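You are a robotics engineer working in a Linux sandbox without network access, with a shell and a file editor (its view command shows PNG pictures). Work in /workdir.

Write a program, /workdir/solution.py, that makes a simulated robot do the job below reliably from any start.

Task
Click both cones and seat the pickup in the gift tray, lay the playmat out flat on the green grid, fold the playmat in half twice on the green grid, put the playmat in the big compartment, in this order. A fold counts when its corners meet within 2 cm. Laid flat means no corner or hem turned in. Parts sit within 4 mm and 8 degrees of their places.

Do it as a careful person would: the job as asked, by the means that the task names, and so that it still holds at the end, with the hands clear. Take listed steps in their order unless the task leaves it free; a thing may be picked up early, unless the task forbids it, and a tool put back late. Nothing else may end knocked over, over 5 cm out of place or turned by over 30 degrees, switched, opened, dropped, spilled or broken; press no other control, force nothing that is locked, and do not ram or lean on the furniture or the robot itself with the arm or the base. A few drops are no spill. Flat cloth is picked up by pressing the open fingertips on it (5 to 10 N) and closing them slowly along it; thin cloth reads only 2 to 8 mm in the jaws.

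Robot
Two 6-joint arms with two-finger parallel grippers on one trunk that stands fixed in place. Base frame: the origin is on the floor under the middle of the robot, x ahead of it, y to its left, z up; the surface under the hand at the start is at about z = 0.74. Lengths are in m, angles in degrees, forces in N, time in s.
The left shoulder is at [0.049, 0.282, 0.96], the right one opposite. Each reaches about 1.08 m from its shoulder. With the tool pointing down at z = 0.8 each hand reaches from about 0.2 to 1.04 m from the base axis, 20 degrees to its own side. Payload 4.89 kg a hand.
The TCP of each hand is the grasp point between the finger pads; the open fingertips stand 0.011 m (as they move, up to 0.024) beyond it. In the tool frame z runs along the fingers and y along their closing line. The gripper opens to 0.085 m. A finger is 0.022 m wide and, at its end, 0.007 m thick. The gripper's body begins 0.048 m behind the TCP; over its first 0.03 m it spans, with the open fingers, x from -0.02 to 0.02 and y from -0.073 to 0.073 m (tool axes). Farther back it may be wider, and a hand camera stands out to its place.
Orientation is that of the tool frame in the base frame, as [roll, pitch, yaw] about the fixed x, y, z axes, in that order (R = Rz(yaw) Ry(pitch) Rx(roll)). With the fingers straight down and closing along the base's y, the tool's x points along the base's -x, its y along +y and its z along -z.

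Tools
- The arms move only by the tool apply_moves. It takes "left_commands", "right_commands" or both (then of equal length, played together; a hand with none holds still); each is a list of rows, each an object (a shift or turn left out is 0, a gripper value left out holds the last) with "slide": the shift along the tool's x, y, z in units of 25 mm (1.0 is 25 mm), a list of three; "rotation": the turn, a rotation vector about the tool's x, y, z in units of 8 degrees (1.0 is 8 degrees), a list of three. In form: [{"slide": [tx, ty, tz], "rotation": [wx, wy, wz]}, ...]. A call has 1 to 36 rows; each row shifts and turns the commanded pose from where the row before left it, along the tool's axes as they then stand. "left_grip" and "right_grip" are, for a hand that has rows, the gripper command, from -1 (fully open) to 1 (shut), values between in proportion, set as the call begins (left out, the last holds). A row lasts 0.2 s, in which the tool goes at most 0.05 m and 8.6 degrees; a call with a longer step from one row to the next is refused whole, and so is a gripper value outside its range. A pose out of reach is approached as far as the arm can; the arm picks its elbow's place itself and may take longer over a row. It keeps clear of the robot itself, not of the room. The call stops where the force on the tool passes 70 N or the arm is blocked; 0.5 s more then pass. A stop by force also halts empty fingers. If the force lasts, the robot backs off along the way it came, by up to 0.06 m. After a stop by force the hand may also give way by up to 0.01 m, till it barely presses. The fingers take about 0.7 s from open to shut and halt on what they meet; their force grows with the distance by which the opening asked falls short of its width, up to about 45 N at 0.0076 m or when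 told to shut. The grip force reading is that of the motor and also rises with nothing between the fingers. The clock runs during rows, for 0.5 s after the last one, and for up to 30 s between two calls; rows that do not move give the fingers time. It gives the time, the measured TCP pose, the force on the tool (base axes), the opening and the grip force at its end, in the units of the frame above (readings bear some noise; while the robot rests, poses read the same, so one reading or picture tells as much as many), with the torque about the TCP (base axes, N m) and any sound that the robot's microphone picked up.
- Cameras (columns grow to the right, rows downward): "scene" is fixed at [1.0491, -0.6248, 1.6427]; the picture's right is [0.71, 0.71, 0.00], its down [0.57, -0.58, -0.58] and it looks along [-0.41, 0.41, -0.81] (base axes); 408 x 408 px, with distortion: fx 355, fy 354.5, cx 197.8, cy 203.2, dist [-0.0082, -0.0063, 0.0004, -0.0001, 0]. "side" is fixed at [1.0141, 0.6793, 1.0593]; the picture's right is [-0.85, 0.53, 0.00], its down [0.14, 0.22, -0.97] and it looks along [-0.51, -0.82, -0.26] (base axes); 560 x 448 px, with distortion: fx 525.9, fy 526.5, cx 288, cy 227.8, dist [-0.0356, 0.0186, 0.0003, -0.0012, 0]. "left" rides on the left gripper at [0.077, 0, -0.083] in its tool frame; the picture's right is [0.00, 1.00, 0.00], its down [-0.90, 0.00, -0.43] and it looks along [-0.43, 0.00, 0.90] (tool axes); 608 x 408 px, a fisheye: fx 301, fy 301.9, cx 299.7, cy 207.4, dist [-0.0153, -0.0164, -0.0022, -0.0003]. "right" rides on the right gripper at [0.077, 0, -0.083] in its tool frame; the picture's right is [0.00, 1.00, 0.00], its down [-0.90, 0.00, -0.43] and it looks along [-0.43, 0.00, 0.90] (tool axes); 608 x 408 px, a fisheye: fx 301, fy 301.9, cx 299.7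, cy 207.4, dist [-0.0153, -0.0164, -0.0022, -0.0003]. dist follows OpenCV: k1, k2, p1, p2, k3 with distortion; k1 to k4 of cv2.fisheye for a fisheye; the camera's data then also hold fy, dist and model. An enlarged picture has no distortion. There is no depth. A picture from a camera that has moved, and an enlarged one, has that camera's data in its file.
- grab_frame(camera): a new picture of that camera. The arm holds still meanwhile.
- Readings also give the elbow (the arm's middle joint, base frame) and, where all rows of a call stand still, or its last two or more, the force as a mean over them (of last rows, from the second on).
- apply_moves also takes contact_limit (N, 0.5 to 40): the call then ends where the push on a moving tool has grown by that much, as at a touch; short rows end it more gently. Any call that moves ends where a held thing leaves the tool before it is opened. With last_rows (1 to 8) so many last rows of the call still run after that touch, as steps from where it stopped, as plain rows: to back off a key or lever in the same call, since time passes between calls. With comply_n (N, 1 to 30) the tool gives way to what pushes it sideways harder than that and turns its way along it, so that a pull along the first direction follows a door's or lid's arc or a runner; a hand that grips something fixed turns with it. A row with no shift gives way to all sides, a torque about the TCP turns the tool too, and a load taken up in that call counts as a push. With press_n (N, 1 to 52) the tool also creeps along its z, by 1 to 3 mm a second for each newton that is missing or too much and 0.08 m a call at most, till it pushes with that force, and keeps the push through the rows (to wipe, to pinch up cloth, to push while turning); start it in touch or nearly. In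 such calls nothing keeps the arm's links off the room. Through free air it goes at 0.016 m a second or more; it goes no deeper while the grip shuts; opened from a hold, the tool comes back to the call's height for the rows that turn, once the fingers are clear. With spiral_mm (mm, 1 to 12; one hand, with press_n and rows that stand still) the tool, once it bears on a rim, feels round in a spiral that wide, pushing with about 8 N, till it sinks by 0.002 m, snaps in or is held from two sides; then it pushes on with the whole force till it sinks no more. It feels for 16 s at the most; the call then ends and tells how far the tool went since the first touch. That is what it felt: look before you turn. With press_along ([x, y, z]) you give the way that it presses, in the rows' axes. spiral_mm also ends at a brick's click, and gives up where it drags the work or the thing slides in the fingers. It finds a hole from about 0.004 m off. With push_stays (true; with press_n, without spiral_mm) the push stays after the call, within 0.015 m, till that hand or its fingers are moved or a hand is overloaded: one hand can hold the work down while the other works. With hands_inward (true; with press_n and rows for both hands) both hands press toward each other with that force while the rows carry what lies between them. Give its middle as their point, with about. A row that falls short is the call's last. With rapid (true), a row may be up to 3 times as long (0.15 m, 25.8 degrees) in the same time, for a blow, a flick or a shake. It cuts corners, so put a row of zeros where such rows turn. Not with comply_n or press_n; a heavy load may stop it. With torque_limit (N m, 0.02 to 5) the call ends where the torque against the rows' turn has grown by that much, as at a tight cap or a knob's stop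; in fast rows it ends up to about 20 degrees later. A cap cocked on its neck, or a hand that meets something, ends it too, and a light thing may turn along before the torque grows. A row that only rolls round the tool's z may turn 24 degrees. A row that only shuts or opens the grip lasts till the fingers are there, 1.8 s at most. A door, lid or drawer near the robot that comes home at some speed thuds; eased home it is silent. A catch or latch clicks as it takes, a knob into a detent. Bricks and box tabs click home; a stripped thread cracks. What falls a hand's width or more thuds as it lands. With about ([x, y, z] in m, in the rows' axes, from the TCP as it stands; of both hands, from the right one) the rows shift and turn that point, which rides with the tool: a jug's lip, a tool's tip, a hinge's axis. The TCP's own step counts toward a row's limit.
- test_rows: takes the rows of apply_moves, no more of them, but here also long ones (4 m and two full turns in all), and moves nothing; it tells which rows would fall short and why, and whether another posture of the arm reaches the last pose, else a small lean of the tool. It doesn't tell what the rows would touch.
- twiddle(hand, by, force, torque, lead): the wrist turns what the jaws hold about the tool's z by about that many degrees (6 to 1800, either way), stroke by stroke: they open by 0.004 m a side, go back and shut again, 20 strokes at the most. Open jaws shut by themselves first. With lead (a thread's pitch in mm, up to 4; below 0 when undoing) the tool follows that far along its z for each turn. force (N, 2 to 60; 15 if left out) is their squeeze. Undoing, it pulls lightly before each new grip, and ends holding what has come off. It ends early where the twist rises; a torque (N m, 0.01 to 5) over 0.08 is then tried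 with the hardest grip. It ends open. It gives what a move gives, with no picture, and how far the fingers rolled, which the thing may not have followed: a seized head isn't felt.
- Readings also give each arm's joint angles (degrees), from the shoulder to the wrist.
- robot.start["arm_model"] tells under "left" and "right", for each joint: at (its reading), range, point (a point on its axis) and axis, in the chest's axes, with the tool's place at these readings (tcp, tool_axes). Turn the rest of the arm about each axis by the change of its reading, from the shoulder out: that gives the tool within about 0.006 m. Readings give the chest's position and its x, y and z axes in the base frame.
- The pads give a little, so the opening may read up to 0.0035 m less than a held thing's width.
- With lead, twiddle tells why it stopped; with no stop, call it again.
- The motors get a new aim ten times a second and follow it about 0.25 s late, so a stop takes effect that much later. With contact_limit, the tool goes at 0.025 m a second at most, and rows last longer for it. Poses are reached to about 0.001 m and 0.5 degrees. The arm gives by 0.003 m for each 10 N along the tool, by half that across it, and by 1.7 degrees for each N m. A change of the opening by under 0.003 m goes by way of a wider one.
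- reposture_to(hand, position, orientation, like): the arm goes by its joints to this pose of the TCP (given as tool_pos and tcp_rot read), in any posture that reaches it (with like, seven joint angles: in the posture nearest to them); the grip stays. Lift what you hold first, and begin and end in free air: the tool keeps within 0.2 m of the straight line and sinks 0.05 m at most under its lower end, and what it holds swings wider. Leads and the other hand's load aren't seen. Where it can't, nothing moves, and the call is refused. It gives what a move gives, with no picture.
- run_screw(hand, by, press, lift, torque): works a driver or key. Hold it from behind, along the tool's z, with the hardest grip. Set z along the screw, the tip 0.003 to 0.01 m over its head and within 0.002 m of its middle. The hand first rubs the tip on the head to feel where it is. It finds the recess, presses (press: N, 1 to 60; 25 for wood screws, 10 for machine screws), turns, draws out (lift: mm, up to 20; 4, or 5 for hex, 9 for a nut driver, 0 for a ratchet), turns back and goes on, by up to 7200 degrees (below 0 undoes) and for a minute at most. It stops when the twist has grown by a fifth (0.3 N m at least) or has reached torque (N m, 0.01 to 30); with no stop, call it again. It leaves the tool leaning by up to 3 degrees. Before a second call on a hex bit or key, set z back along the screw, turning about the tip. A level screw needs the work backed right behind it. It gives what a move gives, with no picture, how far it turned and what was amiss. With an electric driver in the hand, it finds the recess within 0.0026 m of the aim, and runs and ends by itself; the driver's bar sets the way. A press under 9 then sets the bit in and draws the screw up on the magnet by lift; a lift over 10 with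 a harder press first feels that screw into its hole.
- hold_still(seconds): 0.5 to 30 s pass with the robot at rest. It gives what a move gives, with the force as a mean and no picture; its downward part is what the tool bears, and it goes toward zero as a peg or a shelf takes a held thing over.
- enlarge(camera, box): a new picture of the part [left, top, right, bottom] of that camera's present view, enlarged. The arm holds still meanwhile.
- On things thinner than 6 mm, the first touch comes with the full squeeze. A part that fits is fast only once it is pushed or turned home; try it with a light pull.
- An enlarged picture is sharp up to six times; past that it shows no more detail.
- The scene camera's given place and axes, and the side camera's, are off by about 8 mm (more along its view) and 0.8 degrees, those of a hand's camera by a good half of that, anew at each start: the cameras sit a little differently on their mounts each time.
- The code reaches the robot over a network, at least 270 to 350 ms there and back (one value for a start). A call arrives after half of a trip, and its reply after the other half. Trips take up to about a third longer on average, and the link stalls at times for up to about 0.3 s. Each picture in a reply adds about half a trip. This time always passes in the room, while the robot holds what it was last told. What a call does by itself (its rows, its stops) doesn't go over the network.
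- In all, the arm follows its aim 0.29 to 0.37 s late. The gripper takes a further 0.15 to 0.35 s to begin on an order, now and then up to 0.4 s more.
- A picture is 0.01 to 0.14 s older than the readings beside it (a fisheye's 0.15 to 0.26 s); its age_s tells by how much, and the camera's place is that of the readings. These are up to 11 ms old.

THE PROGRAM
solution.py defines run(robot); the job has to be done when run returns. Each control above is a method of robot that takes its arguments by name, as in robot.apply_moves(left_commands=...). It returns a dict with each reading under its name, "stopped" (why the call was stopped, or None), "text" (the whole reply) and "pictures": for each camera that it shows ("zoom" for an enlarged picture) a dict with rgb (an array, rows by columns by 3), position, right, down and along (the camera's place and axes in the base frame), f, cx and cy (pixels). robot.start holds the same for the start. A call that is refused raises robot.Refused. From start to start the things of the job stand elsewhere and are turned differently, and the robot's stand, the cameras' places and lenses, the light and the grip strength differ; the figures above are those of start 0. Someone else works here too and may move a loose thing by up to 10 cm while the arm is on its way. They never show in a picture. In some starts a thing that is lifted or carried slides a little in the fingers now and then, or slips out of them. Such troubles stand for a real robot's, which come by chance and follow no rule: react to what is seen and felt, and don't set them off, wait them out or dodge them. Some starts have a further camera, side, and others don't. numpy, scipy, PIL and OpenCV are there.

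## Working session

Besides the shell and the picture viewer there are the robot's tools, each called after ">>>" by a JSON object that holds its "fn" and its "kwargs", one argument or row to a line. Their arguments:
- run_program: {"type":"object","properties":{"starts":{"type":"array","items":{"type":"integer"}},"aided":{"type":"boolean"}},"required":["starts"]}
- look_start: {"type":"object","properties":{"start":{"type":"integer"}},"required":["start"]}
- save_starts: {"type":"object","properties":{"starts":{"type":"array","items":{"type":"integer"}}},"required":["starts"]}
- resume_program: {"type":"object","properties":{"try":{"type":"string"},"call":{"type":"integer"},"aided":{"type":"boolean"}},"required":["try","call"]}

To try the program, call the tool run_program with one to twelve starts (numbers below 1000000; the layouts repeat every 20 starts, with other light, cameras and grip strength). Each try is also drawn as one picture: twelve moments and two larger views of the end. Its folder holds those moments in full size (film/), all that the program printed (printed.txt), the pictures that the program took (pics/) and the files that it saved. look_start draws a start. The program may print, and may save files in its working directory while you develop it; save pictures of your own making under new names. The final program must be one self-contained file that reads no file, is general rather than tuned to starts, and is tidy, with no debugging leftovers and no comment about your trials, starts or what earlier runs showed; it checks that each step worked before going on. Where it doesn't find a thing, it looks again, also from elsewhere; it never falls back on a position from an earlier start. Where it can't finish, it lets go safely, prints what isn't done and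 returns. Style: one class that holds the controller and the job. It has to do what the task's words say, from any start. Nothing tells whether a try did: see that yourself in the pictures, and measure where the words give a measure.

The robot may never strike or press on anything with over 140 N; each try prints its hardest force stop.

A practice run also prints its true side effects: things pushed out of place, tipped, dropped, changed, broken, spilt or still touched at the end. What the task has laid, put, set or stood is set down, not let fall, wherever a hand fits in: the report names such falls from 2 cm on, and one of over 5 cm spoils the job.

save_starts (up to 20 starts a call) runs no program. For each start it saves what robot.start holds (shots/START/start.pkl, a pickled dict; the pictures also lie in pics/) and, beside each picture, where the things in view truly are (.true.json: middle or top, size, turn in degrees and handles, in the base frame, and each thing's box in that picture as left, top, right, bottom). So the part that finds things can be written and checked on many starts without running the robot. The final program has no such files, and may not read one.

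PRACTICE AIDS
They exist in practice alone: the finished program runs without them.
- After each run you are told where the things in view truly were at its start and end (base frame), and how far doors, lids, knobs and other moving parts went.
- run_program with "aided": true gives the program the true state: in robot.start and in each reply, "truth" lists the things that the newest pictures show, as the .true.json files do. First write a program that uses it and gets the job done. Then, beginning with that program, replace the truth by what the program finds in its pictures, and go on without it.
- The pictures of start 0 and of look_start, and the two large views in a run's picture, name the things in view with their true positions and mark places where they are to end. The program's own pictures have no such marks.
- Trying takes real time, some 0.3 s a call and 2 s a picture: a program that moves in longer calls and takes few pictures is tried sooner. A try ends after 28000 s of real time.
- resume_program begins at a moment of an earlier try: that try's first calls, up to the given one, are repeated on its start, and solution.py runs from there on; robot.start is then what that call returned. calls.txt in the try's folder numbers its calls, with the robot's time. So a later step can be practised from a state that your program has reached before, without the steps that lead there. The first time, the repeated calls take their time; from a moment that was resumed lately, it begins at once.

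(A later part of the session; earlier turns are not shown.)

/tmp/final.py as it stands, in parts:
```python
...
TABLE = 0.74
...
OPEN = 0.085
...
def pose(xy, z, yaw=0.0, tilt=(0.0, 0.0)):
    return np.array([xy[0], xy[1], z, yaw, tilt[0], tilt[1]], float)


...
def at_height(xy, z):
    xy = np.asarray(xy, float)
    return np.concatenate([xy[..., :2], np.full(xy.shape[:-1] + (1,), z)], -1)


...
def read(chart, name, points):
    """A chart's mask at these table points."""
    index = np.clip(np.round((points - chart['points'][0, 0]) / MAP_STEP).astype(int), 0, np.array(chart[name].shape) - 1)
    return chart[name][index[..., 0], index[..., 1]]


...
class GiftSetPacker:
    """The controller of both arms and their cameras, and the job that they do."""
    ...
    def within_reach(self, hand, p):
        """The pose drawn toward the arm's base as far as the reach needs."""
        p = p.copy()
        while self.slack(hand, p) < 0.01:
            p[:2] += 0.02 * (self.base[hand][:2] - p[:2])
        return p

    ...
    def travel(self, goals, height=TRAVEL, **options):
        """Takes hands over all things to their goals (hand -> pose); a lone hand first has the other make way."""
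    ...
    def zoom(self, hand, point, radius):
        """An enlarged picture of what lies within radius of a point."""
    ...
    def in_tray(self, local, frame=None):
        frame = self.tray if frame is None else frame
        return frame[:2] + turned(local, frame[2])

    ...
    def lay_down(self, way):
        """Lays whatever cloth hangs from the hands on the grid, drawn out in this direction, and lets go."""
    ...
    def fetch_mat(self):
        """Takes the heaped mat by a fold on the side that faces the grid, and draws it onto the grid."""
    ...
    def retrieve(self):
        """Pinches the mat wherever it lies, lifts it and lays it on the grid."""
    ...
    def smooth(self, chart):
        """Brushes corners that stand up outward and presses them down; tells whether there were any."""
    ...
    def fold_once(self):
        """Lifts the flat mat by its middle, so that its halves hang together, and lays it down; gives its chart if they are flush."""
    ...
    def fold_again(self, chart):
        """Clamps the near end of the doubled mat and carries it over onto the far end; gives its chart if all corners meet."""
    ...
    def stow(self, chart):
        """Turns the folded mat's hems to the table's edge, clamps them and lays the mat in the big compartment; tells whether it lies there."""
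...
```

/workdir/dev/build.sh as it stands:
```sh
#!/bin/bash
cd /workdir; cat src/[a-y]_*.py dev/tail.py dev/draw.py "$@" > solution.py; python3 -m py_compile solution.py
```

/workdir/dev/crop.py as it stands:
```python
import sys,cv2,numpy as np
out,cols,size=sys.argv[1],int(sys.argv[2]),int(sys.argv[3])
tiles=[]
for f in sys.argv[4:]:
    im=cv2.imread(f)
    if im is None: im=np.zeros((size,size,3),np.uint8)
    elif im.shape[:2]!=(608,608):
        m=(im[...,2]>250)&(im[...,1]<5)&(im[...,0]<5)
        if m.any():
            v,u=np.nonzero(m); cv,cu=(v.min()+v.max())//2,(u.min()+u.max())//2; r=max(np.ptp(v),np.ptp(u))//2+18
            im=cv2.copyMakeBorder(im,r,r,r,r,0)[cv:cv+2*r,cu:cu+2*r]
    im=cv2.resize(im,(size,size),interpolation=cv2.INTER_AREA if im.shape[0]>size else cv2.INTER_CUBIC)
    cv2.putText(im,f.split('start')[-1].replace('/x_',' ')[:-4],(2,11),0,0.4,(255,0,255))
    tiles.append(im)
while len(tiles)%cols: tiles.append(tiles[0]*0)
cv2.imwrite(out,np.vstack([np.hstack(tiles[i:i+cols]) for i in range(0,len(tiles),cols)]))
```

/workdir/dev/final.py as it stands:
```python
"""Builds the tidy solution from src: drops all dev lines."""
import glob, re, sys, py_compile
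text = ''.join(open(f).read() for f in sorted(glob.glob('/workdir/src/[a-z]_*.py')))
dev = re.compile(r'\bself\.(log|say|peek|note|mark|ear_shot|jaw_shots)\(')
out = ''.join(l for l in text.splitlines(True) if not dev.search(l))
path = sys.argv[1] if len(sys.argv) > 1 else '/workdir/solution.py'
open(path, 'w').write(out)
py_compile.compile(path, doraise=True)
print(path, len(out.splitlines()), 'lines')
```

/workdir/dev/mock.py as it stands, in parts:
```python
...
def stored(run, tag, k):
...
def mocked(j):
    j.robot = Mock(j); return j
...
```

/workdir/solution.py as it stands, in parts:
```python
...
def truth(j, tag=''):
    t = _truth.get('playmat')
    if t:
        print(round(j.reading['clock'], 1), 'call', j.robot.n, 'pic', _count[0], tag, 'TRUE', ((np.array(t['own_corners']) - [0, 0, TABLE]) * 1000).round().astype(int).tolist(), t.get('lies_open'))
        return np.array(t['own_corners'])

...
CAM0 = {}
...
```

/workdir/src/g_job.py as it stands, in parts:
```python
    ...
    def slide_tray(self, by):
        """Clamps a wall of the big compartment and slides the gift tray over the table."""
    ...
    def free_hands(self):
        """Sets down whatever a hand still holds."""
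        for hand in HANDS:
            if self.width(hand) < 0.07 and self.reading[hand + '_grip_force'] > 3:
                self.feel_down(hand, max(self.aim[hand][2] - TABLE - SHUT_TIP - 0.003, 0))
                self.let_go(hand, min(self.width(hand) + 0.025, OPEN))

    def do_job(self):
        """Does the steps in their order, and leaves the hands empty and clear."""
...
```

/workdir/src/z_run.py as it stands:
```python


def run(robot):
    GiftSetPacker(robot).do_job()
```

>>> {"fn": "resume_program", "kwargs": {
  "try": "041_start24",
  "call": 196,
  "aided": true
}}

```text
start 24: the program ran to its end; ended at 549 s after 87 calls; force stops 0; side effects: none; picture: runs/048_start24/film.png
truly, at the start (base frame, m): gift tray middle [0.599, -0.481, 0.76], turned -149.0 degrees; mini pickup middle [0.625, 0.15, 0.753], turned -100.0 degrees; traffic cone middle [0.472, 0.492, 0.76], turned 62.0 degrees; traffic cone middle [0.623, 0.017, 0.76], turned -91.0 degrees; playmat middle [0.78, 0.327, 0.76], its own corners [[0.709, 0.421, 0.745], [0.726, 0.243, 0.746], [0.852, 0.232, 0.778], [0.84, 0.421, 0.745]], 29% lying open; green grid top [0.6, 0.01, 0.74], turned 90.0 degrees; big compartment top [0.619, -0.514, 0.744], turned -149.0 degrees; mat tray middle [0.779, 0.33, 0.757], turned -90.0 degrees; toy tray middle [0.507, 0.379, 0.746], turned -70.0 degrees; supply switch middle [0.741, 0.67, 0.815], turned to -12.0 degrees (shut -12.0, open 12.0); red plug middle [0.545, 0.582, 0.746], turned 0.0 degrees; green plug middle [0.595, 0.607, 0.746], turned 0.0 degrees; yellow plug middle [0.445, 0.577, 0.746], turned 0.0 degrees; black plug middle [0.495, 0.625, 0.746], turned 0.0 degrees
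truly, at the end (base frame, m): gift tray middle [0.597, -0.482, 0.76], turned -149.0 degrees; mini pickup middle [0.539, -0.384, 0.775], turned -149.0 degrees; traffic cone middle [0.472, -0.424, 0.79], turned 136.0 degrees; traffic cone middle [0.605, -0.344, 0.79], turned -91.0 degrees; playmat middle [0.611, -0.514, 0.75], its own corners [[0.501, -0.488, 0.746], [0.512, -0.485, 0.745], [0.507, -0.484, 0.75], [0.505, -0.483, 0.748]], 26% lying open; green grid top [0.6, 0.01, 0.74], turned 90.0 degrees; big compartment top [0.617, -0.515, 0.744], turned -149.0 degrees; yellow plug middle [0.445, 0.577, 0.746], turned 0.0 degrees; black plug middle [0.495, 0.625, 0.746], turned 0.0 degrees; red plug middle [0.545, 0.582, 0.746], turned 0.0 degrees; toy tray middle [0.507, 0.379, 0.746], turned -70.0 degrees; green plug middle [0.595, 0.607, 0.746], turned 0.0 degrees; supply switch middle [0.741, 0.67, 0.815], turned to -12.0 degrees (shut -12.0, open 12.0)
truly, parts that move: supply switch turns from -12 (shut) to 12 (open) degrees: -12 at the start, -12 to -12 on the way, -12 at the end
```

```bash
cd /workdir; cut -c1-220 runs/048_start24/log.txt; python3 dev/crop.py /tmp/m.png 5 320 runs/048_start24/x_*.png
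```

```text
380.9 call 4 pic 2 scan TRUE [[719, -116, 2], [712, -113, 1], [416, -110, 1], [422, -113, 3]] 0.52
380.9 misses {-1: np.float64(-0.05838006121354139), 1: np.float64(-0.04994416537450164)}
380.9 rub [[[0.466, -0.086], [0.406, -0.086]], [[0.458, 0.039], [0.406, 0.039]]] {'left': array([  4., -10.,  -1.]), 'right': array([ 4., 10.,  1.])}
392.9 rubbed left [0.4071, 0.0425, 0.7667, 3.7827, -9.8651, -0.8537] F [1.2, -0.4, 5.2] w 0.003 gf 0.0 []
392.9 rubbed right [0.4058, -0.089, 0.7671, 3.818, 10.2905, 0.4852] F [0.5, -0.4, 2.8] w 0.002 gf 0.0 []
397.4 call 13 pic 4 scan TRUE [[666, -128, 2], [659, -124, 1], [363, -108, 1], [368, -111, 4]] 0.51
397.4 misses {-1: np.float64(-0.004866230158666329), 1: np.float64(-0.005682703066179462)}
397.4 stance {'left': (42, 8), 'right': (34, 8)} {'left': np.float64(0.024717819479221186), 'right': np.float64(-0.08996839237584985)}
417.5 clamped left [0.3603, 0.028, 0.7629, -92.9198, -8.8509, -42.0298] F [1.5, -0.2, 4.2] w 0.0023 gf 39.2 []
417.5 clamped right [0.3629, -0.0934, 0.7639, 92.4797, 8.388, -34.0133] F [0.5, 0.2, 1.1] w 0.0023 gf 38.7 []
423.5 call 26 pic 8 mid TRUE [[669, -128, 2], [662, -124, 1], [618, -121, 94], [618, -123, 92]] 0.26
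426.7 call 29 pic 10 mid TRUE [[670, -127, 2], [662, -124, 1], [650, -121, 53], [650, -124, 50]] 0.25
438.2 call 35 pic 12 scan TRUE [[675, -126, 2], [667, -123, 1], [673, -123, 6], [673, -125, 4]] 0.27
438.2 call 35 pic 12 fold2 TRUE [[675, -126, 2], [667, -123, 1], [673, -123, 6], [673, -125, 4]] 0.27
STATE fold2 call 35 clock 438.2 wall 275
438.2 folded [[0.146, 0.176], [0.141, 0.175]] [0.023 0.062] [0.153 0.183]
fold_again True
455.6 steered right [0.5108, -0.0416, 0.7591, -89.8997, -0.0993, -0.4002] F [1.3, 0.2, 7.5] w 0.0712 gf 2.3 []
461.1 call 44 pic 14 scan TRUE [[432, 40, 2], [440, 38, 1], [436, 38, 6], [435, 40, 4]] 0.27
461.1 misses {-1: np.float64(-0.08825756512912808), 1: np.float64(-0.07787157552156448)}
474.7 steered right [0.4211, -0.0472, 0.7591, -3.5002, 0.2057, 0.0876] F [0.7, 0.4, 6.6] w 0.0707 gf 1.7 []
479.9 call 53 pic 16 scan TRUE [[357, 45, -7], [363, 42, -6], [358, 42, 0], [358, 45, -2]] 0.26
479.9 misses {-1: np.float64(0.0007166665421584062), 1: np.float64(0.0011129871453059992)}
479.9 call 53 pic 16 twisted TRUE [[357, 45, -7], [363, 42, -6], [358, 42, 0], [358, 45, -2]] 0.26
STATE twisted call 53 clock 479.9 wall 416
487.6 stow plan 31 [  0.596  -0.482 211.383]
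487.6 stance {'right': (42, 0)} {'right': np.float64(-0.026543357885427193)}
507.0 clamped right [0.3612, -0.0264, 0.7648, 90.1179, -0.2417, -42.9002] F [2.9, -0.5, 6.2] w 0.0048 gf 38.7 []
521.5 laid [[0.51, -0.483, 0.031], [0.516, -0.486, 0.016], [0.517, -0.479, 0.035], [0.513, -0.48, 0.03]]
     gaps {'AB': 16, 'AC': 9, 'AD': 4, 'BC': 20, 'BD': 16, 'CD': 6}
527.2 call 72 pic 18 stowed TRUE [[501, -488, 6], [512, -485, 5], [507, -484, 10], [505, -483, 8]] 0.26
STATE stowed call 72 clock 527.2 wall 739
535.2 stowed 2986 [0.154 0.169] -0.021
stow True
538.4 insert [  0.598   -0.4808 211.1598] 14 21 1.0
538.4 see cone [ 0.606  -0.3431  0.7701] 0.0 5e-05 0.77
538.4 seated cone [0.0002 0.0004] 0
541.9 insert [  0.5977  -0.4808 211.1453] 14 21 1.0
541.9 see cone [ 0.4729 -0.4236  0.7692] 0.0 5e-05 0.77
541.9 seated cone [0.0002 0.0002] 0
545.0 insert [  0.5978  -0.481  211.1548] 14 21 1.0
545.0 see pickup [ 0.54   -0.3827  0.7625] 31.5 0.0006 0.762
545.0 see pickup [ 0.5798 -0.4224  0.762 ] 0.0 1.0 0.762
545.0 seated pickup [0.0011 0.0012] 0.5
548.3 call 87 pic 27 end TRUE [[501, -488, 6], [512, -485, 5], [507, -484, 10], [505, -483, 8]] 0.26
END gaps {'AB': 11, 'AC': 8, 'AD': 7, 'BC': 7, 'BD': 8, 'CD': 3} in tray [[0.087, -0.044], [0.076, -0.041], [0.079, -0.044], [0.08, -0.046]]
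wall 790 Wed Dec 23 01:36:11 2026
```

View /tmp/m.png

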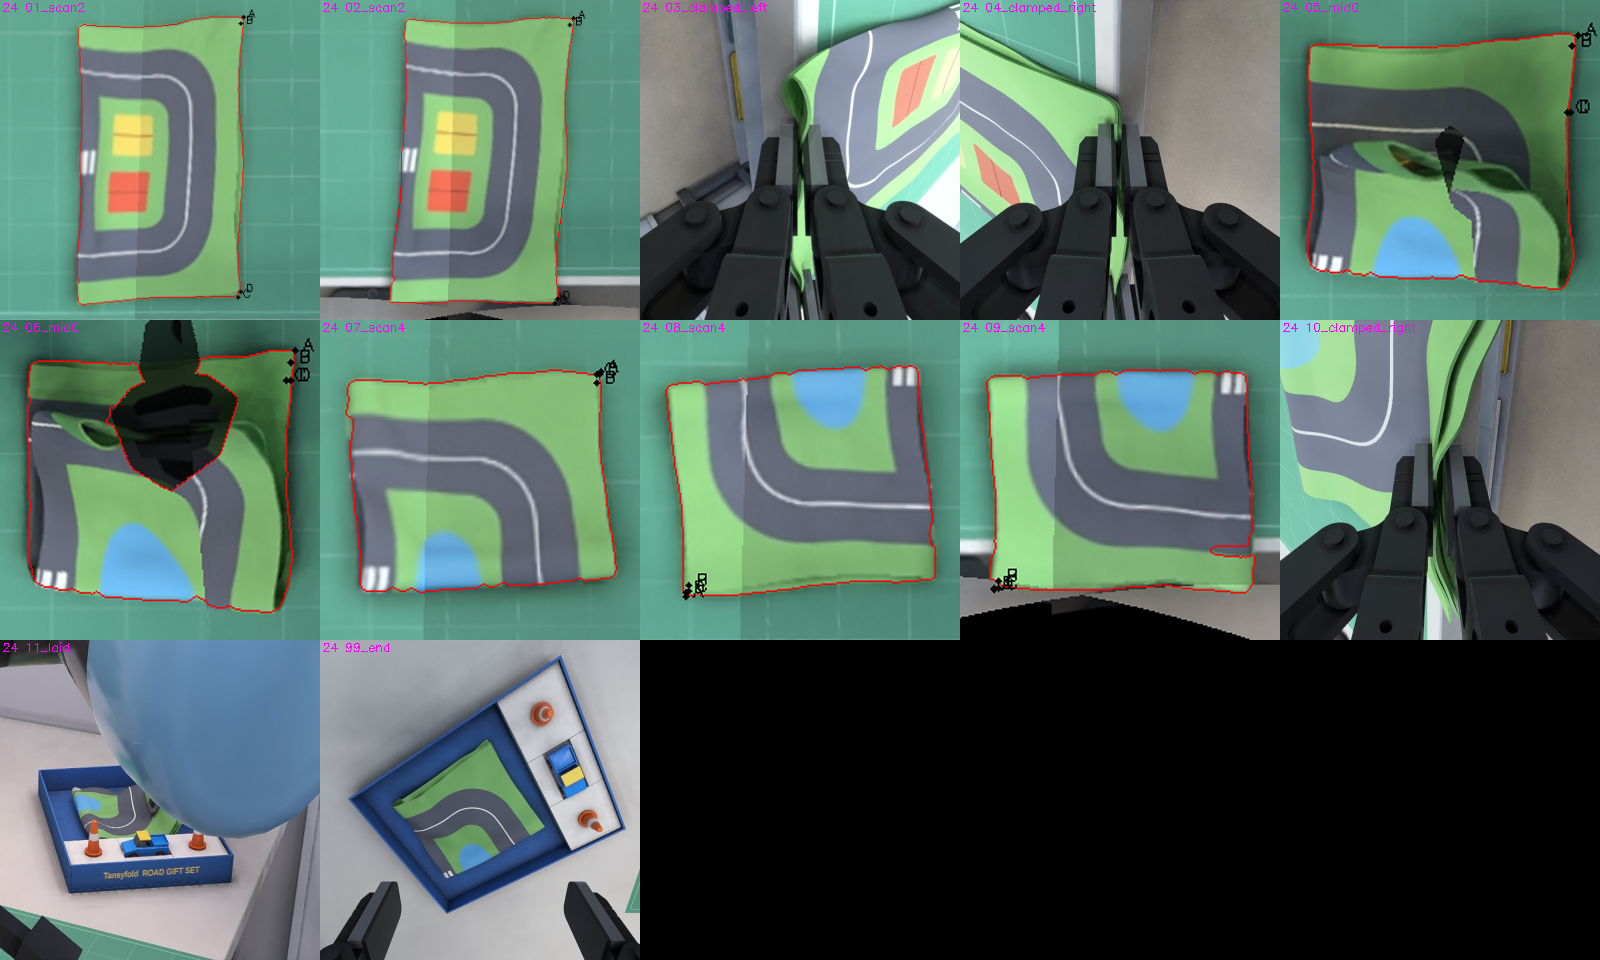

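```bash
cd /workdir
cat > dev/e42.py <<'EOF'
@logged
def run(robot):
    global CAMS
    CAMS = list(robot.start['pictures'])
    CAM0.update(robot.start['pictures'])
    j = GiftSetPacker(robot)
    j.do_job()
    j.travel({'right': j.within_reach('right', pose(j.in_tray((0, 0.02)) - [0.05, 0], TABLE + 0.26))}, settle=1, grips={'right': OPEN})
    pic = j.zoom('right', at_height(j.in_tray((0, 0.02)), TABLE), 0.19)
    cv2.imwrite('x_99_end.png', (pic['rgb'][..., ::-1] * 255).astype(np.uint8))
    truth(j, 'end')
EOF
dev/build.sh dev/e42.py; cat > dev/t30.py <<'EOF'
exec(open('/workdir/dev/mock.py').read())
# dry run of the mat code on stored charts
seq = [stored('047_start26', 'scan', k)[1] for k in range(6)]
j, _ = stored('047_start26', 'scan', 0)
f1 = stored('047_start26', 'fold1', 0)[1]; f2 = stored('047_start26', 'fold2', 0)[1]
mocked(j); j.lays = 0
flat = stored('047_start24', 'scan', -1)[1]
flat = dict(flat, points=seq[0]['points'], rim=flat['rim'] - flat['points'][0, 0] + seq[0]['points'][0, 0], pond=flat['pond'] - flat['points'][0, 0] + seq[0]['points'][0, 0])
seq += [stored('047_start26', 'scan', 5)[1], flat]
j.scan = lambda layers=1: seq.pop(0) if layers == 1 else f1 if layers == 2 else f2
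j.look = lambda hand: None
j.lopsidedness = lambda plan: {}
j.chart = lambda *a: None
j.renew_tray = lambda hand: None
j.lies_stowed = lambda hand: True
j.mark = lambda *a: None
j.note = lambda *a: None
d = j.fold_once(); print(d is not None)
q = j.fold_again(d); print(q is not None)
print(j.stow(q))
j.find_heap = lambda: np.array([0.7, -0.45, 0])
j.retrieve()
j.fetch_mat()
j.smooth(stored('047_start39', 'scan', 5)[1])
j.lay_down(0)
j.free_hands()
j.hover = lambda hand, xy, yaw=0.0, z=TABLE + 0.12, grip=OPEN: j.travel({hand: pose(xy, z, yaw)}, settle=2, grips={hand: grip})
j.slide_tray(np.array([0, -0.1]))
EOF
python3 dev/t30.py 2>&1 | cut -c1-150 | grep -v -E "rubbed|pinched|steered|clamped"
```

```text
200.1 spread plan 0.49 27 0 (np.False_, -0.011, np.float64(203.65174438908585)) {-1: array([ 0.749, -0.043]), 1: array([0.7  , 0.063])}
200.1 rub [[[0.772, -0.033], [0.833, -0.128]], [[0.72, 0.076], [0.71, 0.122]]] {'left': array([26., -9., -4.]), 'right': array([26.,  9.,  4.])}
212.2 spread plan 0.13 26 0 (np.False_, -0.011, np.float64(128.01777375479838)) {-1: array([ 0.808, -0.134]), 1: array([0.703, 0.086])}
229.4 stretched 0.163
246.0 tauten 0.055 2 3 0.011
246.0 rub [[[0.811, 0.059], [0.841, 0.061]], [[0.552, 0.044], [0.518, 0.043]]] {'left': array([-87.,   0.,   0.]), 'right': array([93.,  0.,  0.])}
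258.7 tauten 0.041 0 1 0.03
258.7 rub [[[0.545, -0.213], [0.526, -0.215]], [[0.817, -0.188], [0.848, -0.185]]] {'left': array([-85.,  -9., -11.]), 'right': array([95.,  0.,  0.])
268.4 tauten 0.011 1 2 0.02
268.4 rub [[[0.839, -0.189], [0.851, -0.198]], [[0.526, 0.044], [0.516, 0.051]]] {'left': array([53.,  0.,  0.]), 'right': array([53.,  0.,  0.])}
279.9 tauten 0.005 0 3 0.003
279.9 onto grid [-0.021  0.   ]
279.9 rub [[[0.536, -0.212], [0.514, -0.212]], [[0.522, 0.045], [0.501, 0.045]]] {'left': array([3., 0., 0.]), 'right': array([3., 0., 0.])}
289.6 tauten 0.005 0 3 0.003
289.6 onto grid [-0.021  0.   ]
289.6 rub [[[0.536, -0.212], [0.514, -0.212]], [[0.522, 0.045], [0.501, 0.045]]] {'left': array([3., 0., 0.]), 'right': array([3., 0., 0.])}
297.7 tauten 0.008 0 3 -0.005
297.7 fold plan 176 (-0.01, np.float64(171.3997434116336))
327.9 folded [[0.296, 0.176], [0.299, 0.177]] [0.061 0.066] [0.184 0.31 ]
True
327.9 misses {-1: np.float64(-0.06155907537923894), 1: np.float64(-0.05409177849256119)}
327.9 rub [[[0.519, -0.132], [0.456, -0.128]], [[0.511, -0.001], [0.456, 0.004]]] {'left': array([  3., -10.,  -1.]), 'right': array([ 3., 10.,  1.])}
338.2 misses {-1: np.float64(-0.06155907537923894), 1: np.float64(-0.05409177849256119)}
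338.2 rub [[[0.519, -0.132], [0.456, -0.132]], [[0.511, -0.001], [0.456, -0.001]]] {'left': array([  3., -10.,  -1.]), 'right': array([ 3., 10.,  1.])
347.5 misses {-1: np.float64(-0.06155907537923894), 1: np.float64(-0.05409177849256119)}
347.5 rub [[[0.519, -0.132], [0.456, -0.132]], [[0.511, -0.001], [0.456, -0.001]]] {'left': array([  3., -10.,  -1.]), 'right': array([ 3., 10.,  1.])
356.8 stance {'left': (42, 8), 'right': (34, 8)} {'left': np.float64(-0.020509199759332953), 'right': np.float64(-0.13612927491483814)}
387.4 folded [[0.15, 0.177], [0.147, 0.174]] [0.024 0.064] [0.156 0.186]
True
404.8 misses {-1: np.float64(-0.16413160758099887), 1: np.float64(-0.15635754468133667)}
417.7 misses {-1: np.float64(-0.16413160758099887), 1: np.float64(-0.15635754468133667)}
429.2 misses {-1: np.float64(-0.16413160758099887), 1: np.float64(-0.15635754468133667)}
442.2 stow plan -31 [  0.682  -0.48  329.074]
442.2 stance {'right': (42, 0)} {'right': np.float64(-0.07673038274402355)}
True
490.1 LAY DOWN None [0.013999999999999999, 0.0025]
510.8 heap left [0.6879, -0.5032, 0.7794, 87.0, -33.0717, -22.5003] F [0.4, -0.8, 0.1] w 0.0025 gf 0.0 ['']
520.2 towed left [0.4744, -0.0802, 0.784, -0.0, 0.0, -0.0] F [0.4, -0.8, 0.1] w 0.0025 gf 0.0 ['']
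522.8 smooth [0.558 0.013]
530.6 LAY DOWN None [0.005999999999999998, 0.044]
549.4 wall right [0.7606, -0.3485, 0.782, -30.9258, -0.0, 0.0] F [0.6, 0.1, -0.8] w 0.0025 gf 0.1 ['']
551.9 slid right [0.7606, -0.4485, 0.782, -30.9258, -0.0, 0.0] F [0.6, 0.1, -0.8] w 0.0025 gf 0.1 ['']
```

>>> {"fn": "run_program", "kwargs": {
  "starts": [21,25,30,31,32,34,35,37,28,36,22,39],
  "aided": true
}}

```text
start 21: the program ran to its end; ended at 239 s after 125 calls; force stops 0; side effects: none; picture: runs/049_start21/film.png
truly, at the start (base frame, m): gift tray middle [0.74, -0.462, 0.76], turned -163.0 degrees; mini pickup middle [0.562, 0.309, 0.753], turned 61.0 degrees; traffic cone middle [0.689, -0.042, 0.76], turned -100.0 degrees; traffic cone middle [0.58, 0.043, 0.76], turned -3.0 degrees; playmat middle [0.843, 0.22, 0.76], its own corners [[0.8, 0.329, 0.745], [0.768, 0.154, 0.746], [0.886, 0.109, 0.778], [0.926, 0.294, 0.745]], 29% lying open; green grid top [0.7, -0.09, 0.74], turned 90.0 degrees; big compartment top [0.751, -0.499, 0.744], turned -163.0 degrees; toy tray middle [0.662, 0.254, 0.746], turned -88.0 degrees; yellow plug middle [0.545, 0.477, 0.746], turned 0.0 degrees; red plug middle [0.645, 0.482, 0.746], turned 0.0 degrees
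truly, at the end (base frame, m): gift tray middle [0.738, -0.463, 0.76], turned -163.0 degrees; mini pickup middle [0.705, -0.354, 0.775], turned -163.0 degrees; traffic cone middle [0.629, -0.377, 0.79], turned -101.0 degrees; traffic cone middle [0.778, -0.331, 0.79], turned -3.0 degrees; playmat middle [0.691, -0.111, 0.748], its own corners [[0.761, 0.097, 0.741], [0.632, -0.112, 0.742], [0.672, -0.141, 0.741], [0.904, -0.163, 0.741]], 62% lying open; green grid top [0.7, -0.09, 0.74], turned 90.0 degrees; big compartment top [0.749, -0.499, 0.744], turned -163.0 degrees; yellow plug middle [0.545, 0.477, 0.746], turned 0.0 degrees; black plug middle [0.595, 0.525, 0.746], turned 0.0 degrees; red plug middle [0.645, 0.482, 0.746], turned 0.0 degrees; green plug middle [0.695, 0.507, 0.746], turned 0.0 degrees; toy tray middle [0.662, 0.254, 0.746], turned -88.0 degrees
truly, parts that move: supply switch turns from -12 (shut) to 12 (open) degrees: -12 at the start, -12 to -12 on the way, -12 at the end

start 25: the program ran to its end; ended at 284 s after 146 calls; force stops 0; side effects: none; picture: runs/049_start25/film.png
truly, at the start (base frame, m): gift tray middle [0.533, -0.251, 0.76], turned 43.0 degrees; mini pickup middle [0.515, 0.098, 0.753], turned 82.0 degrees; traffic cone middle [0.506, 0.021, 0.76], turned 158.0 degrees; traffic cone middle [0.511, 0.424, 0.764], turned -141.0 degrees; playmat middle [0.743, 0.285, 0.76], its own corners [[0.74, 0.403, 0.745], [0.651, 0.248, 0.746], [0.747, 0.167, 0.778], [0.846, 0.328, 0.745]], 29% lying open; green grid top [0.55, 0.01, 0.74], turned 90.0 degrees; big compartment top [0.507, -0.223, 0.744], turned 43.0 degrees; toy tray middle [0.496, 0.355, 0.746], turned -84.0 degrees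; mat tray middle [0.744, 0.289, 0.757], turned -125.0 degrees; red plug middle [0.495, 0.583, 0.746], turned 0.0 degrees; yellow plug middle [0.395, 0.578, 0.746], turned 0.0 degrees; green plug middle [0.545, 0.608, 0.746], turned 0.0 degrees; black plug middle [0.445, 0.625, 0.746], turned 0.0 degrees
truly, at the end (base frame, m): gift tray middle [0.535, -0.245, 0.76], turned 42.0 degrees; mini pickup middle [0.611, -0.33, 0.775], turned 42.0 degrees; traffic cone middle [0.554, -0.382, 0.79], turned 148.0 degrees; traffic cone middle [0.67, -0.277, 0.79], turned -73.0 degrees; playmat middle [0.545, 0.005, 0.749], its own corners [[0.602, 0.208, 0.741], [0.478, -0.019, 0.741], [0.507, 0.008, 0.741], [0.75, -0.05, 0.742]], 56% lying open; green grid top [0.55, 0.01, 0.74], turned 90.0 degrees; big compartment top [0.509, -0.217, 0.744], turned 42.0 degrees; yellow plug middle [0.395, 0.578, 0.746], turned 0.0 degrees; red plug middle [0.495, 0.583, 0.746], turned 0.0 degrees; black plug middle [0.445, 0.625, 0.746], turned 0.0 degrees; toy tray middle [0.496, 0.355, 0.746], turned -84.0 degrees; green plug middle [0.545, 0.608, 0.746], turned 0.0 degrees; supply switch middle [0.69, 0.67, 0.815], turned to -12.0 degrees (shut -12.0, open 12.0)
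truly, parts that move: supply switch turns from -12 (shut) to 12 (open) degrees: -12 at the start, -12 to -12 on the way, -12 at the end

start 30: the program ran to its end; ended at 257 s after 133 calls; force stops 0; side effects: none; picture: runs/049_start30/film.png
truly, at the start (base frame, m): gift tray middle [0.651, -0.315, 0.76], turned -24.0 degrees; mini pickup middle [0.51, 0.494, 0.753], turned 16.0 degrees; traffic cone middle [0.51, 0.03, 0.76], turned 170.0 degrees; traffic cone middle [0.508, 0.175, 0.76], turned 120.0 degrees; playmat middle [0.864, 0.277, 0.76], its own corners [[0.77, 0.347, 0.745], [0.837, 0.181, 0.746], [0.96, 0.206, 0.778], [0.895, 0.384, 0.745]], 29% lying open; green grid top [0.65, 0.01, 0.74], turned 90.0 degrees; big compartment top [0.666, -0.28, 0.744], turned -24.0 degrees; toy tray middle [0.604, 0.321, 0.746], turned -70.0 degrees; red plug middle [0.595, 0.582, 0.746], turned 0.0 degrees; yellow plug middle [0.495, 0.577, 0.746], turned 0.0 degrees; green plug middle [0.645, 0.607, 0.746], turned 0.0 degrees; black plug middle [0.545, 0.625, 0.746], turned 0.0 degrees; mat tray middle [0.862, 0.279, 0.757], turned -74.0 degrees
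truly, at the end (base frame, m): gift tray middle [0.646, -0.313, 0.76], turned -24.0 degrees; mini pickup middle [0.6, -0.417, 0.775], turned -25.0 degrees; traffic cone middle [0.671, -0.449, 0.79], turned 168.0 degrees; traffic cone middle [0.528, -0.385, 0.79], turned 119.0 degrees; playmat middle [0.635, -0.015, 0.748], its own corners [[0.715, 0.189, 0.741], [0.551, -0.049, 0.741], [0.611, -0.115, 0.741], [0.84, -0.057, 0.741]], 62% lying open; green grid top [0.65, 0.01, 0.74], turned 90.0 degrees; big compartment top [0.662, -0.278, 0.744], turned -24.0 degrees; yellow plug middle [0.495, 0.577, 0.746], turned 0.0 degrees; black plug middle [0.545, 0.625, 0.746], turned 0.0 degrees; red plug middle [0.595, 0.582, 0.746], turned 0.0 degrees; green plug middle [0.645, 0.607, 0.746], turned 0.0 degrees; toy tray middle [0.604, 0.321, 0.746], turned -70.0 degrees
truly, parts that move: supply switch turns from -12 (shut) to 12 (open) degrees: -12 at the start, -12 to -12 on the way, -12 at the end

start 31: the program ran to its end; ended at 222 s after 113 calls; force stops 0; side effects: none; picture: runs/049_start31/film.png
truly, at the start (base frame, m): gift tray middle [0.643, -0.153, 0.76], turned 164.0 degrees; mini pickup middle [0.64, 0.133, 0.753], turned -47.0 degrees; traffic cone middle [0.708, 0.174, 0.76], turned 159.0 degrees; traffic cone middle [0.547, 0.268, 0.76], turned -67.0 degrees; playmat middle [0.921, 0.222, 0.76], its own corners [[0.885, 0.334, 0.745], [0.843, 0.161, 0.746], [0.957, 0.109, 0.778], [1.008, 0.291, 0.745]], 29% lying open; green grid top [0.7, -0.04, 0.74], turned 90.0 degrees; big compartment top [0.633, -0.19, 0.744], turned 164.0 degrees; toy tray middle [0.683, 0.326, 0.746], turned -85.0 degrees; red plug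 middle [0.645, 0.532, 0.746], turned 0.0 degrees; yellow plug middle [0.545, 0.527, 0.746], turned 0.0 degrees; green plug middle [0.695, 0.557, 0.746], turned 0.0 degrees; black plug middle [0.595, 0.575, 0.746], turned 0.0 degrees; supply switch middle [0.841, 0.62, 0.815], turned to -12.0 degrees (shut -12.0, open 12.0)
truly, at the end (base frame, m): gift tray middle [0.644, -0.152, 0.76], turned 163.0 degrees; mini pickup middle [0.677, -0.044, 0.775], turned 163.0 degrees; traffic cone middle [0.751, -0.065, 0.79], turned 169.0 degrees; traffic cone middle [0.602, -0.02, 0.79], turned -69.0 degrees; playmat middle [0.693, 0.047, 0.753], its own corners [[0.798, 0.167, 0.741], [0.626, 0.076, 0.741], [0.673, 0.03, 0.741], [0.854, -0.059, 0.751]], 36% lying open; green grid top [0.7, -0.04, 0.74], turned 90.0 degrees; big compartment top [0.633, -0.189, 0.744], turned 163.0 degrees; yellow plug middle [0.545, 0.527, 0.746], turned 0.0 degrees; black plug middle [0.595, 0.575, 0.746], turned 0.0 degrees; red plug middle [0.645, 0.532, 0.746], turned 0.0 degrees; green plug middle [0.695, 0.557, 0.746], turned 0.0 degrees; toy tray middle [0.683, 0.326, 0.746], turned -85.0 degrees
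truly, parts that move: supply switch turns from -12 (shut) to 12 (open) degrees: -12 at the start, -12 to -12 on the way, -12 at the end

start 32: the program ran to its end; ended at 235 s after 127 calls; force stops 0; side effects: none; picture: runs/049_start32/film.png
truly, at the start (base frame, m): gift tray middle [0.577, -0.056, 0.76], turned -171.0 degrees; mini pickup middle [0.403, 0.363, 0.753], turned 52.0 degrees; traffic cone middle [0.502, 0.209, 0.76], turned 74.0 degrees; traffic cone middle [0.377, 0.188, 0.76], turned 119.0 degrees; playmat middle [0.707, 0.317, 0.76], its own corners [[0.652, 0.422, 0.745], [0.64, 0.244, 0.746], [0.762, 0.212, 0.778], [0.781, 0.4, 0.745]], 29% lying open; green grid top [0.55, 0.01, 0.74], turned 90.0 degrees; big compartment top [0.584, -0.094, 0.744], turned -171.0 degrees; supply switch middle [0.691, 0.67, 0.815], turned to -12.0 degrees (shut -12.0, open 12.0); toy tray middle [0.522, 0.356, 0.746], turned -96.0 degrees; mat tray middle [0.706, 0.32, 0.757], turned -99.0 degrees; green plug middle [0.545, 0.607, 0.746], turned 0.0 degrees; red plug middle [0.495, 0.582, 0.746], turned 0.0 degrees; black plug middle [0.445, 0.625, 0.746], turned 0.0 degrees; yellow plug middle [0.395, 0.577, 0.746], turned 0.0 degrees
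truly, at the end (base frame, m): gift tray middle [0.582, -0.05, 0.76], turned -171.0 degrees; mini pickup middle [0.564, 0.061, 0.775], turned -171.0 degrees; traffic cone middle [0.64, 0.075, 0.79], turned 34.0 degrees; traffic cone middle [0.486, 0.049, 0.79], turned 117.0 degrees; playmat middle [0.551, 0.147, 0.753], its own corners [[0.59, 0.239, 0.741], [0.489, 0.156, 0.749], [0.521, 0.133, 0.741], [0.734, 0.137, 0.744]], 31% lying open; green grid top [0.55, 0.01, 0.74], turned 90.0 degrees; big compartment top [0.588, -0.088, 0.744], turned -171.0 degrees; yellow plug middle [0.395, 0.577, 0.746], turned 0.0 degrees; red plug middle [0.495, 0.582, 0.746], turned 0.0 degrees; black plug middle [0.445, 0.625, 0.746], turned 0.0 degrees; green plug middle [0.545, 0.607, 0.746], turned 0.0 degrees; toy tray middle [0.522, 0.356, 0.746], turned -96.0 degrees; supply switch middle [0.691, 0.67, 0.815], turned to -12.0 degrees (shut -12.0, open 12.0); mat tray middle [0.706, 0.319, 0.757], turned -99.0 degrees
truly, parts that move: supply switch turns from -12 (shut) to 12 (open) degrees: -12 at the start, -12 to -12 on the way, -12 at the end

start 34: the program ran to its end; ended at 263 s after 135 calls; force stops 0; side effects: none; picture: runs/049_start34/film.png
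truly, at the start (base frame, m): gift tray middle [0.649, -0.231, 0.76], turned 6.0 degrees; mini pickup middle [0.751, 0.162, 0.753], turned 120.0 degrees; traffic cone middle [0.601, 0.501, 0.76], turned 121.0 degrees; traffic cone middle [0.717, -0.009, 0.76], turned -129.0 degrees; playmat middle [0.915, 0.324, 0.76], its own corners [[0.826, 0.402, 0.745], [0.878, 0.231, 0.746], [1.004, 0.245, 0.778], [0.954, 0.428, 0.745]], 29% lying open; green grid top [0.7, 0.01, 0.74], turned 90.0 degrees; big compartment top [0.645, -0.193, 0.744], turned 6.0 degrees; toy tray middle [0.636, 0.254, 0.746], turned -79.0 degrees; red plug middle [0.645, 0.582, 0.746], turned 0.0 degrees; yellow plug middle [0.545, 0.577, 0.746], turned 0.0 degrees; green plug middle [0.695, 0.607, 0.746], turned 0.0 degrees; black plug middle [0.595, 0.625, 0.746], turned 0.0 degrees; supply switch middle [0.841, 0.67, 0.815], turned to -12.0 degrees (shut -12.0, open 12.0); mat tray middle [0.913, 0.327, 0.757], turned -79.0 degrees
truly, at the end (base frame, m): gift tray middle [0.65, -0.234, 0.76], turned 6.0 degrees; mini pickup middle [0.664, -0.346, 0.775], turned 7.0 degrees; traffic cone middle [0.741, -0.338, 0.79], turned 124.0 degrees; traffic cone middle [0.586, -0.356, 0.79], turned -138.0 degrees; playmat middle [0.692, -0.005, 0.749], its own corners [[0.767, 0.196, 0.741], [0.624, 0.014, 0.741], [0.677, -0.025, 0.741], [0.888, -0.07, 0.741]], 55% lying open; green grid top [0.7, 0.01, 0.74], turned 90.0 degrees; big compartment top [0.646, -0.195, 0.744], turned 6.0 degrees; yellow plug middle [0.545, 0.577, 0.746], turned 0.0 degrees; black plug middle [0.595, 0.625, 0.746], turned 0.0 degrees; red plug middle [0.645, 0.582, 0.746], turned 0.0 degrees; green plug middle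 [0.695, 0.607, 0.746], turned 0.0 degrees; toy tray middle [0.636, 0.254, 0.746], turned -79.0 degrees
truly, parts that move: supply switch turns from -12 (shut) to 12 (open) degrees: -12 at the start, -12 to -12 on the way, -12 at the end

start 35: the program ran to its end; ended at 229 s after 113 calls; force stops 0; side effects: none; picture: runs/049_start35/film.png
truly, at the start (base frame, m): gift tray middle [0.613, -0.143, 0.76], turned 7.0 degrees; mini pickup middle [0.613, 0.183, 0.753], turned -71.0 degrees; traffic cone middle [0.5, 0.448, 0.76], turned -36.0 degrees; traffic cone middle [0.489, 0.154, 0.76], turned 127.0 degrees; playmat middle [0.796, 0.361, 0.76], its own corners [[0.702, 0.432, 0.745], [0.767, 0.266, 0.746], [0.891, 0.289, 0.778], [0.828, 0.468, 0.745]], 29% lying open; green grid top [0.65, 0.06, 0.74], turned 90.0 degrees; big compartment top [0.609, -0.105, 0.744], turned 7.0 degrees; toy tray middle [0.61, 0.4, 0.746], turned -90.0 degrees; mat tray middle [0.794, 0.363, 0.757], turned -74.0 degrees; red plug middle [0.595, 0.632, 0.746], turned 0.0 degrees; green plug middle [0.645, 0.657, 0.746], turned 0.0 degrees; yellow plug middle [0.495, 0.627, 0.746], turned 0.0 degrees; black plug middle [0.545, 0.675, 0.746], turned 0.0 degrees; supply switch middle [0.791, 0.72, 0.815], turned to -12.0 degrees (shut -12.0, open 12.0)
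truly, at the end (base frame, m): gift tray middle [0.609, -0.145, 0.76], turned 7.0 degrees; mini pickup middle [0.624, -0.257, 0.775], turned 6.0 degrees; traffic cone middle [0.545, -0.267, 0.79], turned -38.0 degrees; traffic cone middle [0.7, -0.249, 0.79], turned 128.0 degrees; playmat middle [0.623, 0.079, 0.751], its own corners [[0.702, 0.272, 0.741], [0.575, 0.07, 0.741], [0.601, 0.022, 0.742], [0.81, 0.03, 0.745]], 44% lying open; green grid top [0.65, 0.06, 0.74], turned 90.0 degrees; big compartment top [0.605, -0.106, 0.744], turned 7.0 degrees; yellow plug middle [0.495, 0.627, 0.746], turned 0.0 degrees; black plug middle [0.545, 0.675, 0.746], turned 0.0 degrees; toy tray middle [0.61, 0.4, 0.746], turned -90.0 degrees; red plug middle [0.595, 0.632, 0.746], turned 0.0 degrees; green plug middle [0.645, 0.657, 0.746], turned 0.0 degrees
truly, parts that move: supply switch turns from -12 (shut) to 12 (open) degrees: -12 at the start, -12 to -12 on the way, -12 at the end

start 37: the program ran to its end; ended at 264 s after 130 calls; force stops 0; side effects: none; picture: runs/049_start37/film.png
truly, at the start (base frame, m): gift tray middle [0.789, -0.392, 0.76], turned -103.0 degrees; mini pickup middle [0.568, 0.279, 0.753], turned 76.0 degrees; traffic cone middle [0.578, 0.053, 0.76], turned 8.0 degrees; traffic cone middle [0.692, 0.123, 0.76], turned 58.0 degrees; playmat middle [0.853, 0.224, 0.76], its own corners [[0.76, 0.297, 0.745], [0.822, 0.129, 0.746], [0.946, 0.15, 0.778], [0.887, 0.33, 0.745]], 28% lying open; green grid top [0.7, -0.04, 0.74], turned 90.0 degrees; big compartment top [0.827, -0.401, 0.744], turned -103.0 degrees; toy tray middle [0.67, 0.307, 0.746], turned -91.0 degrees; red plug middle [0.645,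 0.533, 0.746], turned 0.0 degrees; green plug middle [0.695, 0.558, 0.746], turned 0.0 degrees; yellow plug middle [0.545, 0.528, 0.746], turned 0.0 degrees; black plug middle [0.595, 0.575, 0.746], turned 0.0 degrees; supply switch middle [0.84, 0.62, 0.815], turned to -12.0 degrees (shut -12.0, open 12.0); mat tray middle [0.851, 0.226, 0.757], turned -75.0 degrees
truly, at the end (base frame, m): gift tray middle [0.793, -0.393, 0.76], turned -103.0 degrees; mini pickup middle [0.682, -0.369, 0.775], turned -103.0 degrees; traffic cone middle [0.664, -0.443, 0.79], turned 9.0 degrees; traffic cone middle [0.7, -0.291, 0.79], turned 59.0 degrees; playmat middle [0.683, -0.062, 0.746], its own corners [[0.752, 0.15, 0.741], [0.598, -0.11, 0.741], [0.655, -0.18, 0.741], [0.891, -0.082, 0.741]], 67% lying open; green grid top [0.7, -0.04, 0.74], turned 90.0 degrees; big compartment top [0.83, -0.402, 0.744], turned -103.0 degrees; yellow plug middle [0.545, 0.528, 0.746], turned 0.0 degrees; black plug middle [0.595, 0.575, 0.746], turned 0.0 degrees; red plug middle [0.645, 0.533, 0.746], turned 0.0 degrees; green plug middle [0.695, 0.558, 0.746], turned 0.0 degrees; toy tray middle [0.67, 0.307, 0.746], turned -91.0 degrees
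truly, parts that move: supply switch turns from -12 (shut) to 12 (open) degrees: -12 at the start, -12 to -12 on the way, -12 at the end

start 28: the program ran to its end; ended at 215 s after 113 calls; force stops 0; side effects: none; picture: runs/049_start28/film.png
truly, at the start (base frame, m): gift tray middle [0.597, -0.21, 0.76], turned -105.0 degrees; mini pickup middle [0.534, 0.012, 0.753], turned 41.0 degrees; traffic cone middle [0.488, 0.31, 0.76], turned -104.0 degrees; traffic cone middle [0.542, 0.101, 0.76], turned 13.0 degrees; playmat middle [0.819, 0.234, 0.76], its own corners [[0.737, 0.319, 0.745], [0.777, 0.145, 0.746], [0.902, 0.149, 0.778], [0.867, 0.335, 0.745]], 29% lying open; green grid top [0.6, -0.09, 0.74], turned 90.0 degrees; big compartment top [0.634, -0.22, 0.744], turned -105.0 degrees; supply switch middle [0.74, 0.57, 0.815], turned to -12.0 degrees (shut -12.0, open 12.0); green plug middle [0.595, 0.508, 0.746], turned 0.0 degrees; red plug middle [0.545, 0.483, 0.746], turned 0.0 degrees; toy tray middle [0.593, 0.247, 0.746], turned -90.0 degrees; black plug middle [0.495, 0.525, 0.746], turned 0.0 degrees; mat tray middle [0.818, 0.237, 0.757], turned -83.0 degrees; yellow plug middle [0.445, 0.478, 0.746], turned 0.0 degrees
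truly, at the end (base frame, m): gift tray middle [0.598, -0.208, 0.76], turned -105.0 degrees; mini pickup middle [0.487, -0.18, 0.775], turned -105.0 degrees; traffic cone middle [0.467, -0.254, 0.79], turned -104.0 degrees; traffic cone middle [0.508, -0.103, 0.79], turned 4.0 degrees; playmat middle [0.603, -0.019, 0.749], its own corners [[0.734, 0.135, 0.741], [0.547, 0.009, 0.741], [0.575, -0.014, 0.741], [0.771, -0.126, 0.754]], 47% lying open; green grid top [0.6, -0.09, 0.74], turned 90.0 degrees; big compartment top [0.635, -0.218, 0.744], turned -105.0 degrees; yellow plug middle [0.445, 0.478, 0.746], turned 0.0 degrees; black plug middle [0.495, 0.525, 0.746], turned 0.0 degrees; red plug middle [0.545, 0.483, 0.746], turned 0.0 degrees; green plug middle [0.595, 0.508, 0.746], turned 0.0 degrees; supply switch middle [0.74, 0.57, 0.815], turned to -12.0 degrees (shut -12.0, open 12.0); toy tray middle [0.593, 0.247, 0.746], turned -90.0 degrees
truly, parts that move: supply switch turns from -12 (shut) to 12 (open) degrees: -12 at the start, -12 to -12 on the way, -12 at the end

start 36: the program ran to its end; ended at 248 s after 118 calls; force stops 0; side effects: none; picture: runs/049_start36/film.png
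truly, at the start (base frame, m): gift tray middle [0.657, -0.196, 0.76], turned -171.0 degrees; mini pickup middle [0.496, 0.271, 0.753], turned -15.0 degrees; traffic cone middle [0.673, 0.199, 0.76], turned 109.0 degrees; traffic cone middle [0.483, -0.048, 0.76], turned 108.0 degrees; playmat middle [0.888, 0.286, 0.76], its own corners [[0.792, 0.355, 0.745], [0.861, 0.19, 0.746], [0.984, 0.216, 0.778], [0.918, 0.393, 0.745]], 29% lying open; green grid top [0.65, 0.01, 0.74], turned 90.0 degrees; big compartment top [0.663, -0.234, 0.744], turned -171.0 degrees; toy tray middle [0.628, 0.345, 0.746], turned -81.0 degrees; yellow plug middle [0.495, 0.577, 0.746], turned 0.0 degrees; red plug middle [0.595, 0.582, 0.746], turned 0.0 degrees; black plug middle [0.545, 0.625, 0.746], turned 0.0 degrees; green plug middle [0.645, 0.607, 0.746], turned 0.0 degrees
truly, at the end (base frame, m): gift tray middle [0.66, -0.195, 0.76], turned -171.0 degrees; mini pickup middle [0.641, -0.083, 0.775], turned -170.0 degrees; traffic cone middle [0.565, -0.094, 0.79], turned 117.0 degrees; traffic cone middle [0.719, -0.071, 0.79], turned 108.0 degrees; playmat middle [0.647, 0.019, 0.751], its own corners [[0.75, 0.194, 0.741], [0.557, -0.029, 0.76], [0.624, -0.013, 0.741], [0.829, -0.027, 0.748]], 42% lying open; green grid top [0.65, 0.01, 0.74], turned 90.0 degrees; big compartment top [0.666, -0.233, 0.744], turned -171.0 degrees; yellow plug middle [0.495, 0.577, 0.746], turned 0.0 degrees; black plug middle [0.545, 0.625, 0.746], turned 0.0 degrees; red plug middle [0.595, 0.582, 0.746], turned 0.0 degrees; green plug middle [0.645, 0.607, 0.746], turned 0.0 degrees; toy tray middle [0.628, 0.345, 0.746], turned -81.0 degrees
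truly, parts that move: supply switch turns from -12 (shut) to 12 (open) degrees: -12 at the start, -12 to -12 on the way, -12 at the end

start 22: the program ran to its end; ended at 227 s after 111 calls; force stops 0; side effects: none; picture: runs/049_start22/film.png
truly, at the start (base frame, m): gift tray middle [0.624, -0.431, 0.76], turned -109.0 degrees; mini pickup middle [0.47, 0.164, 0.753], turned -56.0 degrees; traffic cone middle [0.464, 0.362, 0.76], turned -154.0 degrees; traffic cone middle [0.427, -0.098, 0.76], turned -95.0 degrees; playmat middle [0.832, 0.215, 0.76], its own corners [[0.763, 0.311, 0.745], [0.777, 0.132, 0.746], [0.902, 0.119, 0.778], [0.894, 0.308, 0.745]], 29% lying open; green grid top [0.6, -0.09, 0.74], turned 90.0 degrees; big compartment top [0.661, -0.444, 0.744], turned -109.0 degrees; toy tray middle [0.565, 0.162, 0.746], turned -90.0 degrees; mat tray middle [0.831, 0.218, 0.757], turned -91.0 degrees
truly, at the end (base frame, m): gift tray middle [0.626, -0.431, 0.76], turned -109.0 degrees; mini pickup middle [0.519, -0.393, 0.775], turned -108.0 degrees; traffic cone middle [0.493, -0.468, 0.79], turned -165.0 degrees; traffic cone middle [0.543, -0.32, 0.79], turned -95.0 degrees; playmat middle [0.596, -0.117, 0.747], its own corners [[0.684, 0.078, 0.741], [0.49, -0.137, 0.741], [0.586, -0.182, 0.741], [0.798, -0.169, 0.741]], 59% lying open; green grid top [0.6, -0.09, 0.74], turned 90.0 degrees; big compartment top [0.662, -0.443, 0.744], turned -109.0 degrees; yellow plug middle [0.445, 0.477, 0.746], turned 0.0 degrees; black plug middle [0.495, 0.525, 0.746], turned 0.0 degrees; red plug middle [0.545, 0.482, 0.746], turned 0.0 degrees; green plug middle [0.595, 0.507, 0.746], turned 0.0 degrees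; supply switch middle [0.741, 0.57, 0.815], turned to -12.0 degrees (shut -12.0, open 12.0)
truly, parts that move: supply switch turns from -12 (shut) to 12 (open) degrees: -12 at the start, -12 to -12 on the way, -12 at the end

start 39: the program ran to its end; ended at 217 s after 114 calls; force stops 0; side effects: none; picture: runs/049_start39/film.png
truly, at the start (base frame, m): gift tray middle [0.73, -0.484, 0.76], turned -173.0 degrees; mini pickup middle [0.669, 0.293, 0.757], turned -95.0 degrees; traffic cone middle [0.67, 0.211, 0.764], turned -77.0 degrees; traffic cone middle [0.578, 0.064, 0.76], turned -94.0 degrees; playmat middle [0.887, 0.205, 0.76], its own corners [[0.864, 0.321, 0.745], [0.802, 0.153, 0.746], [0.91, 0.089, 0.778], [0.981, 0.264, 0.745]], 29% lying open; green grid top [0.7, -0.09, 0.74], turned 90.0 degrees; big compartment top [0.734, -0.523, 0.744], turned -173.0 degrees; toy tray middle [0.673, 0.295, 0.746], turned -80.0 degrees
truly, at the end (base frame, m): gift tray middle [0.728, -0.483, 0.76], turned -173.0 degrees; mini pickup middle [0.714, -0.37, 0.775], turned -174.0 degrees; traffic cone middle [0.638, -0.379, 0.79], turned -80.0 degrees; traffic cone middle [0.792, -0.361, 0.79], turned -94.0 degrees; playmat middle [0.684, -0.111, 0.748], its own corners [[0.773, 0.094, 0.741], [0.643, -0.128, 0.741], [0.668, -0.194, 0.741], [0.883, -0.183, 0.743]], 62% lying open; green grid top [0.7, -0.09, 0.74], turned 90.0 degrees; big compartment top [0.733, -0.522, 0.744], turned -173.0 degrees; yellow plug middle [0.545, 0.478, 0.746], turned 0.0 degrees; black plug middle [0.595, 0.525, 0.746], turned 0.0 degrees; red plug middle [0.645, 0.483, 0.746], turned 0.0 degrees; green plug middle [0.695, 0.508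, 0.746], turned 0.0 degrees; toy tray middle [0.673, 0.295, 0.746], turned -80.0 degrees
truly, parts that move: supply switch turns from -12 (shut) to 12 (open) degrees: -12 at the start, -12 to -12 on the way, -12 at the end
```

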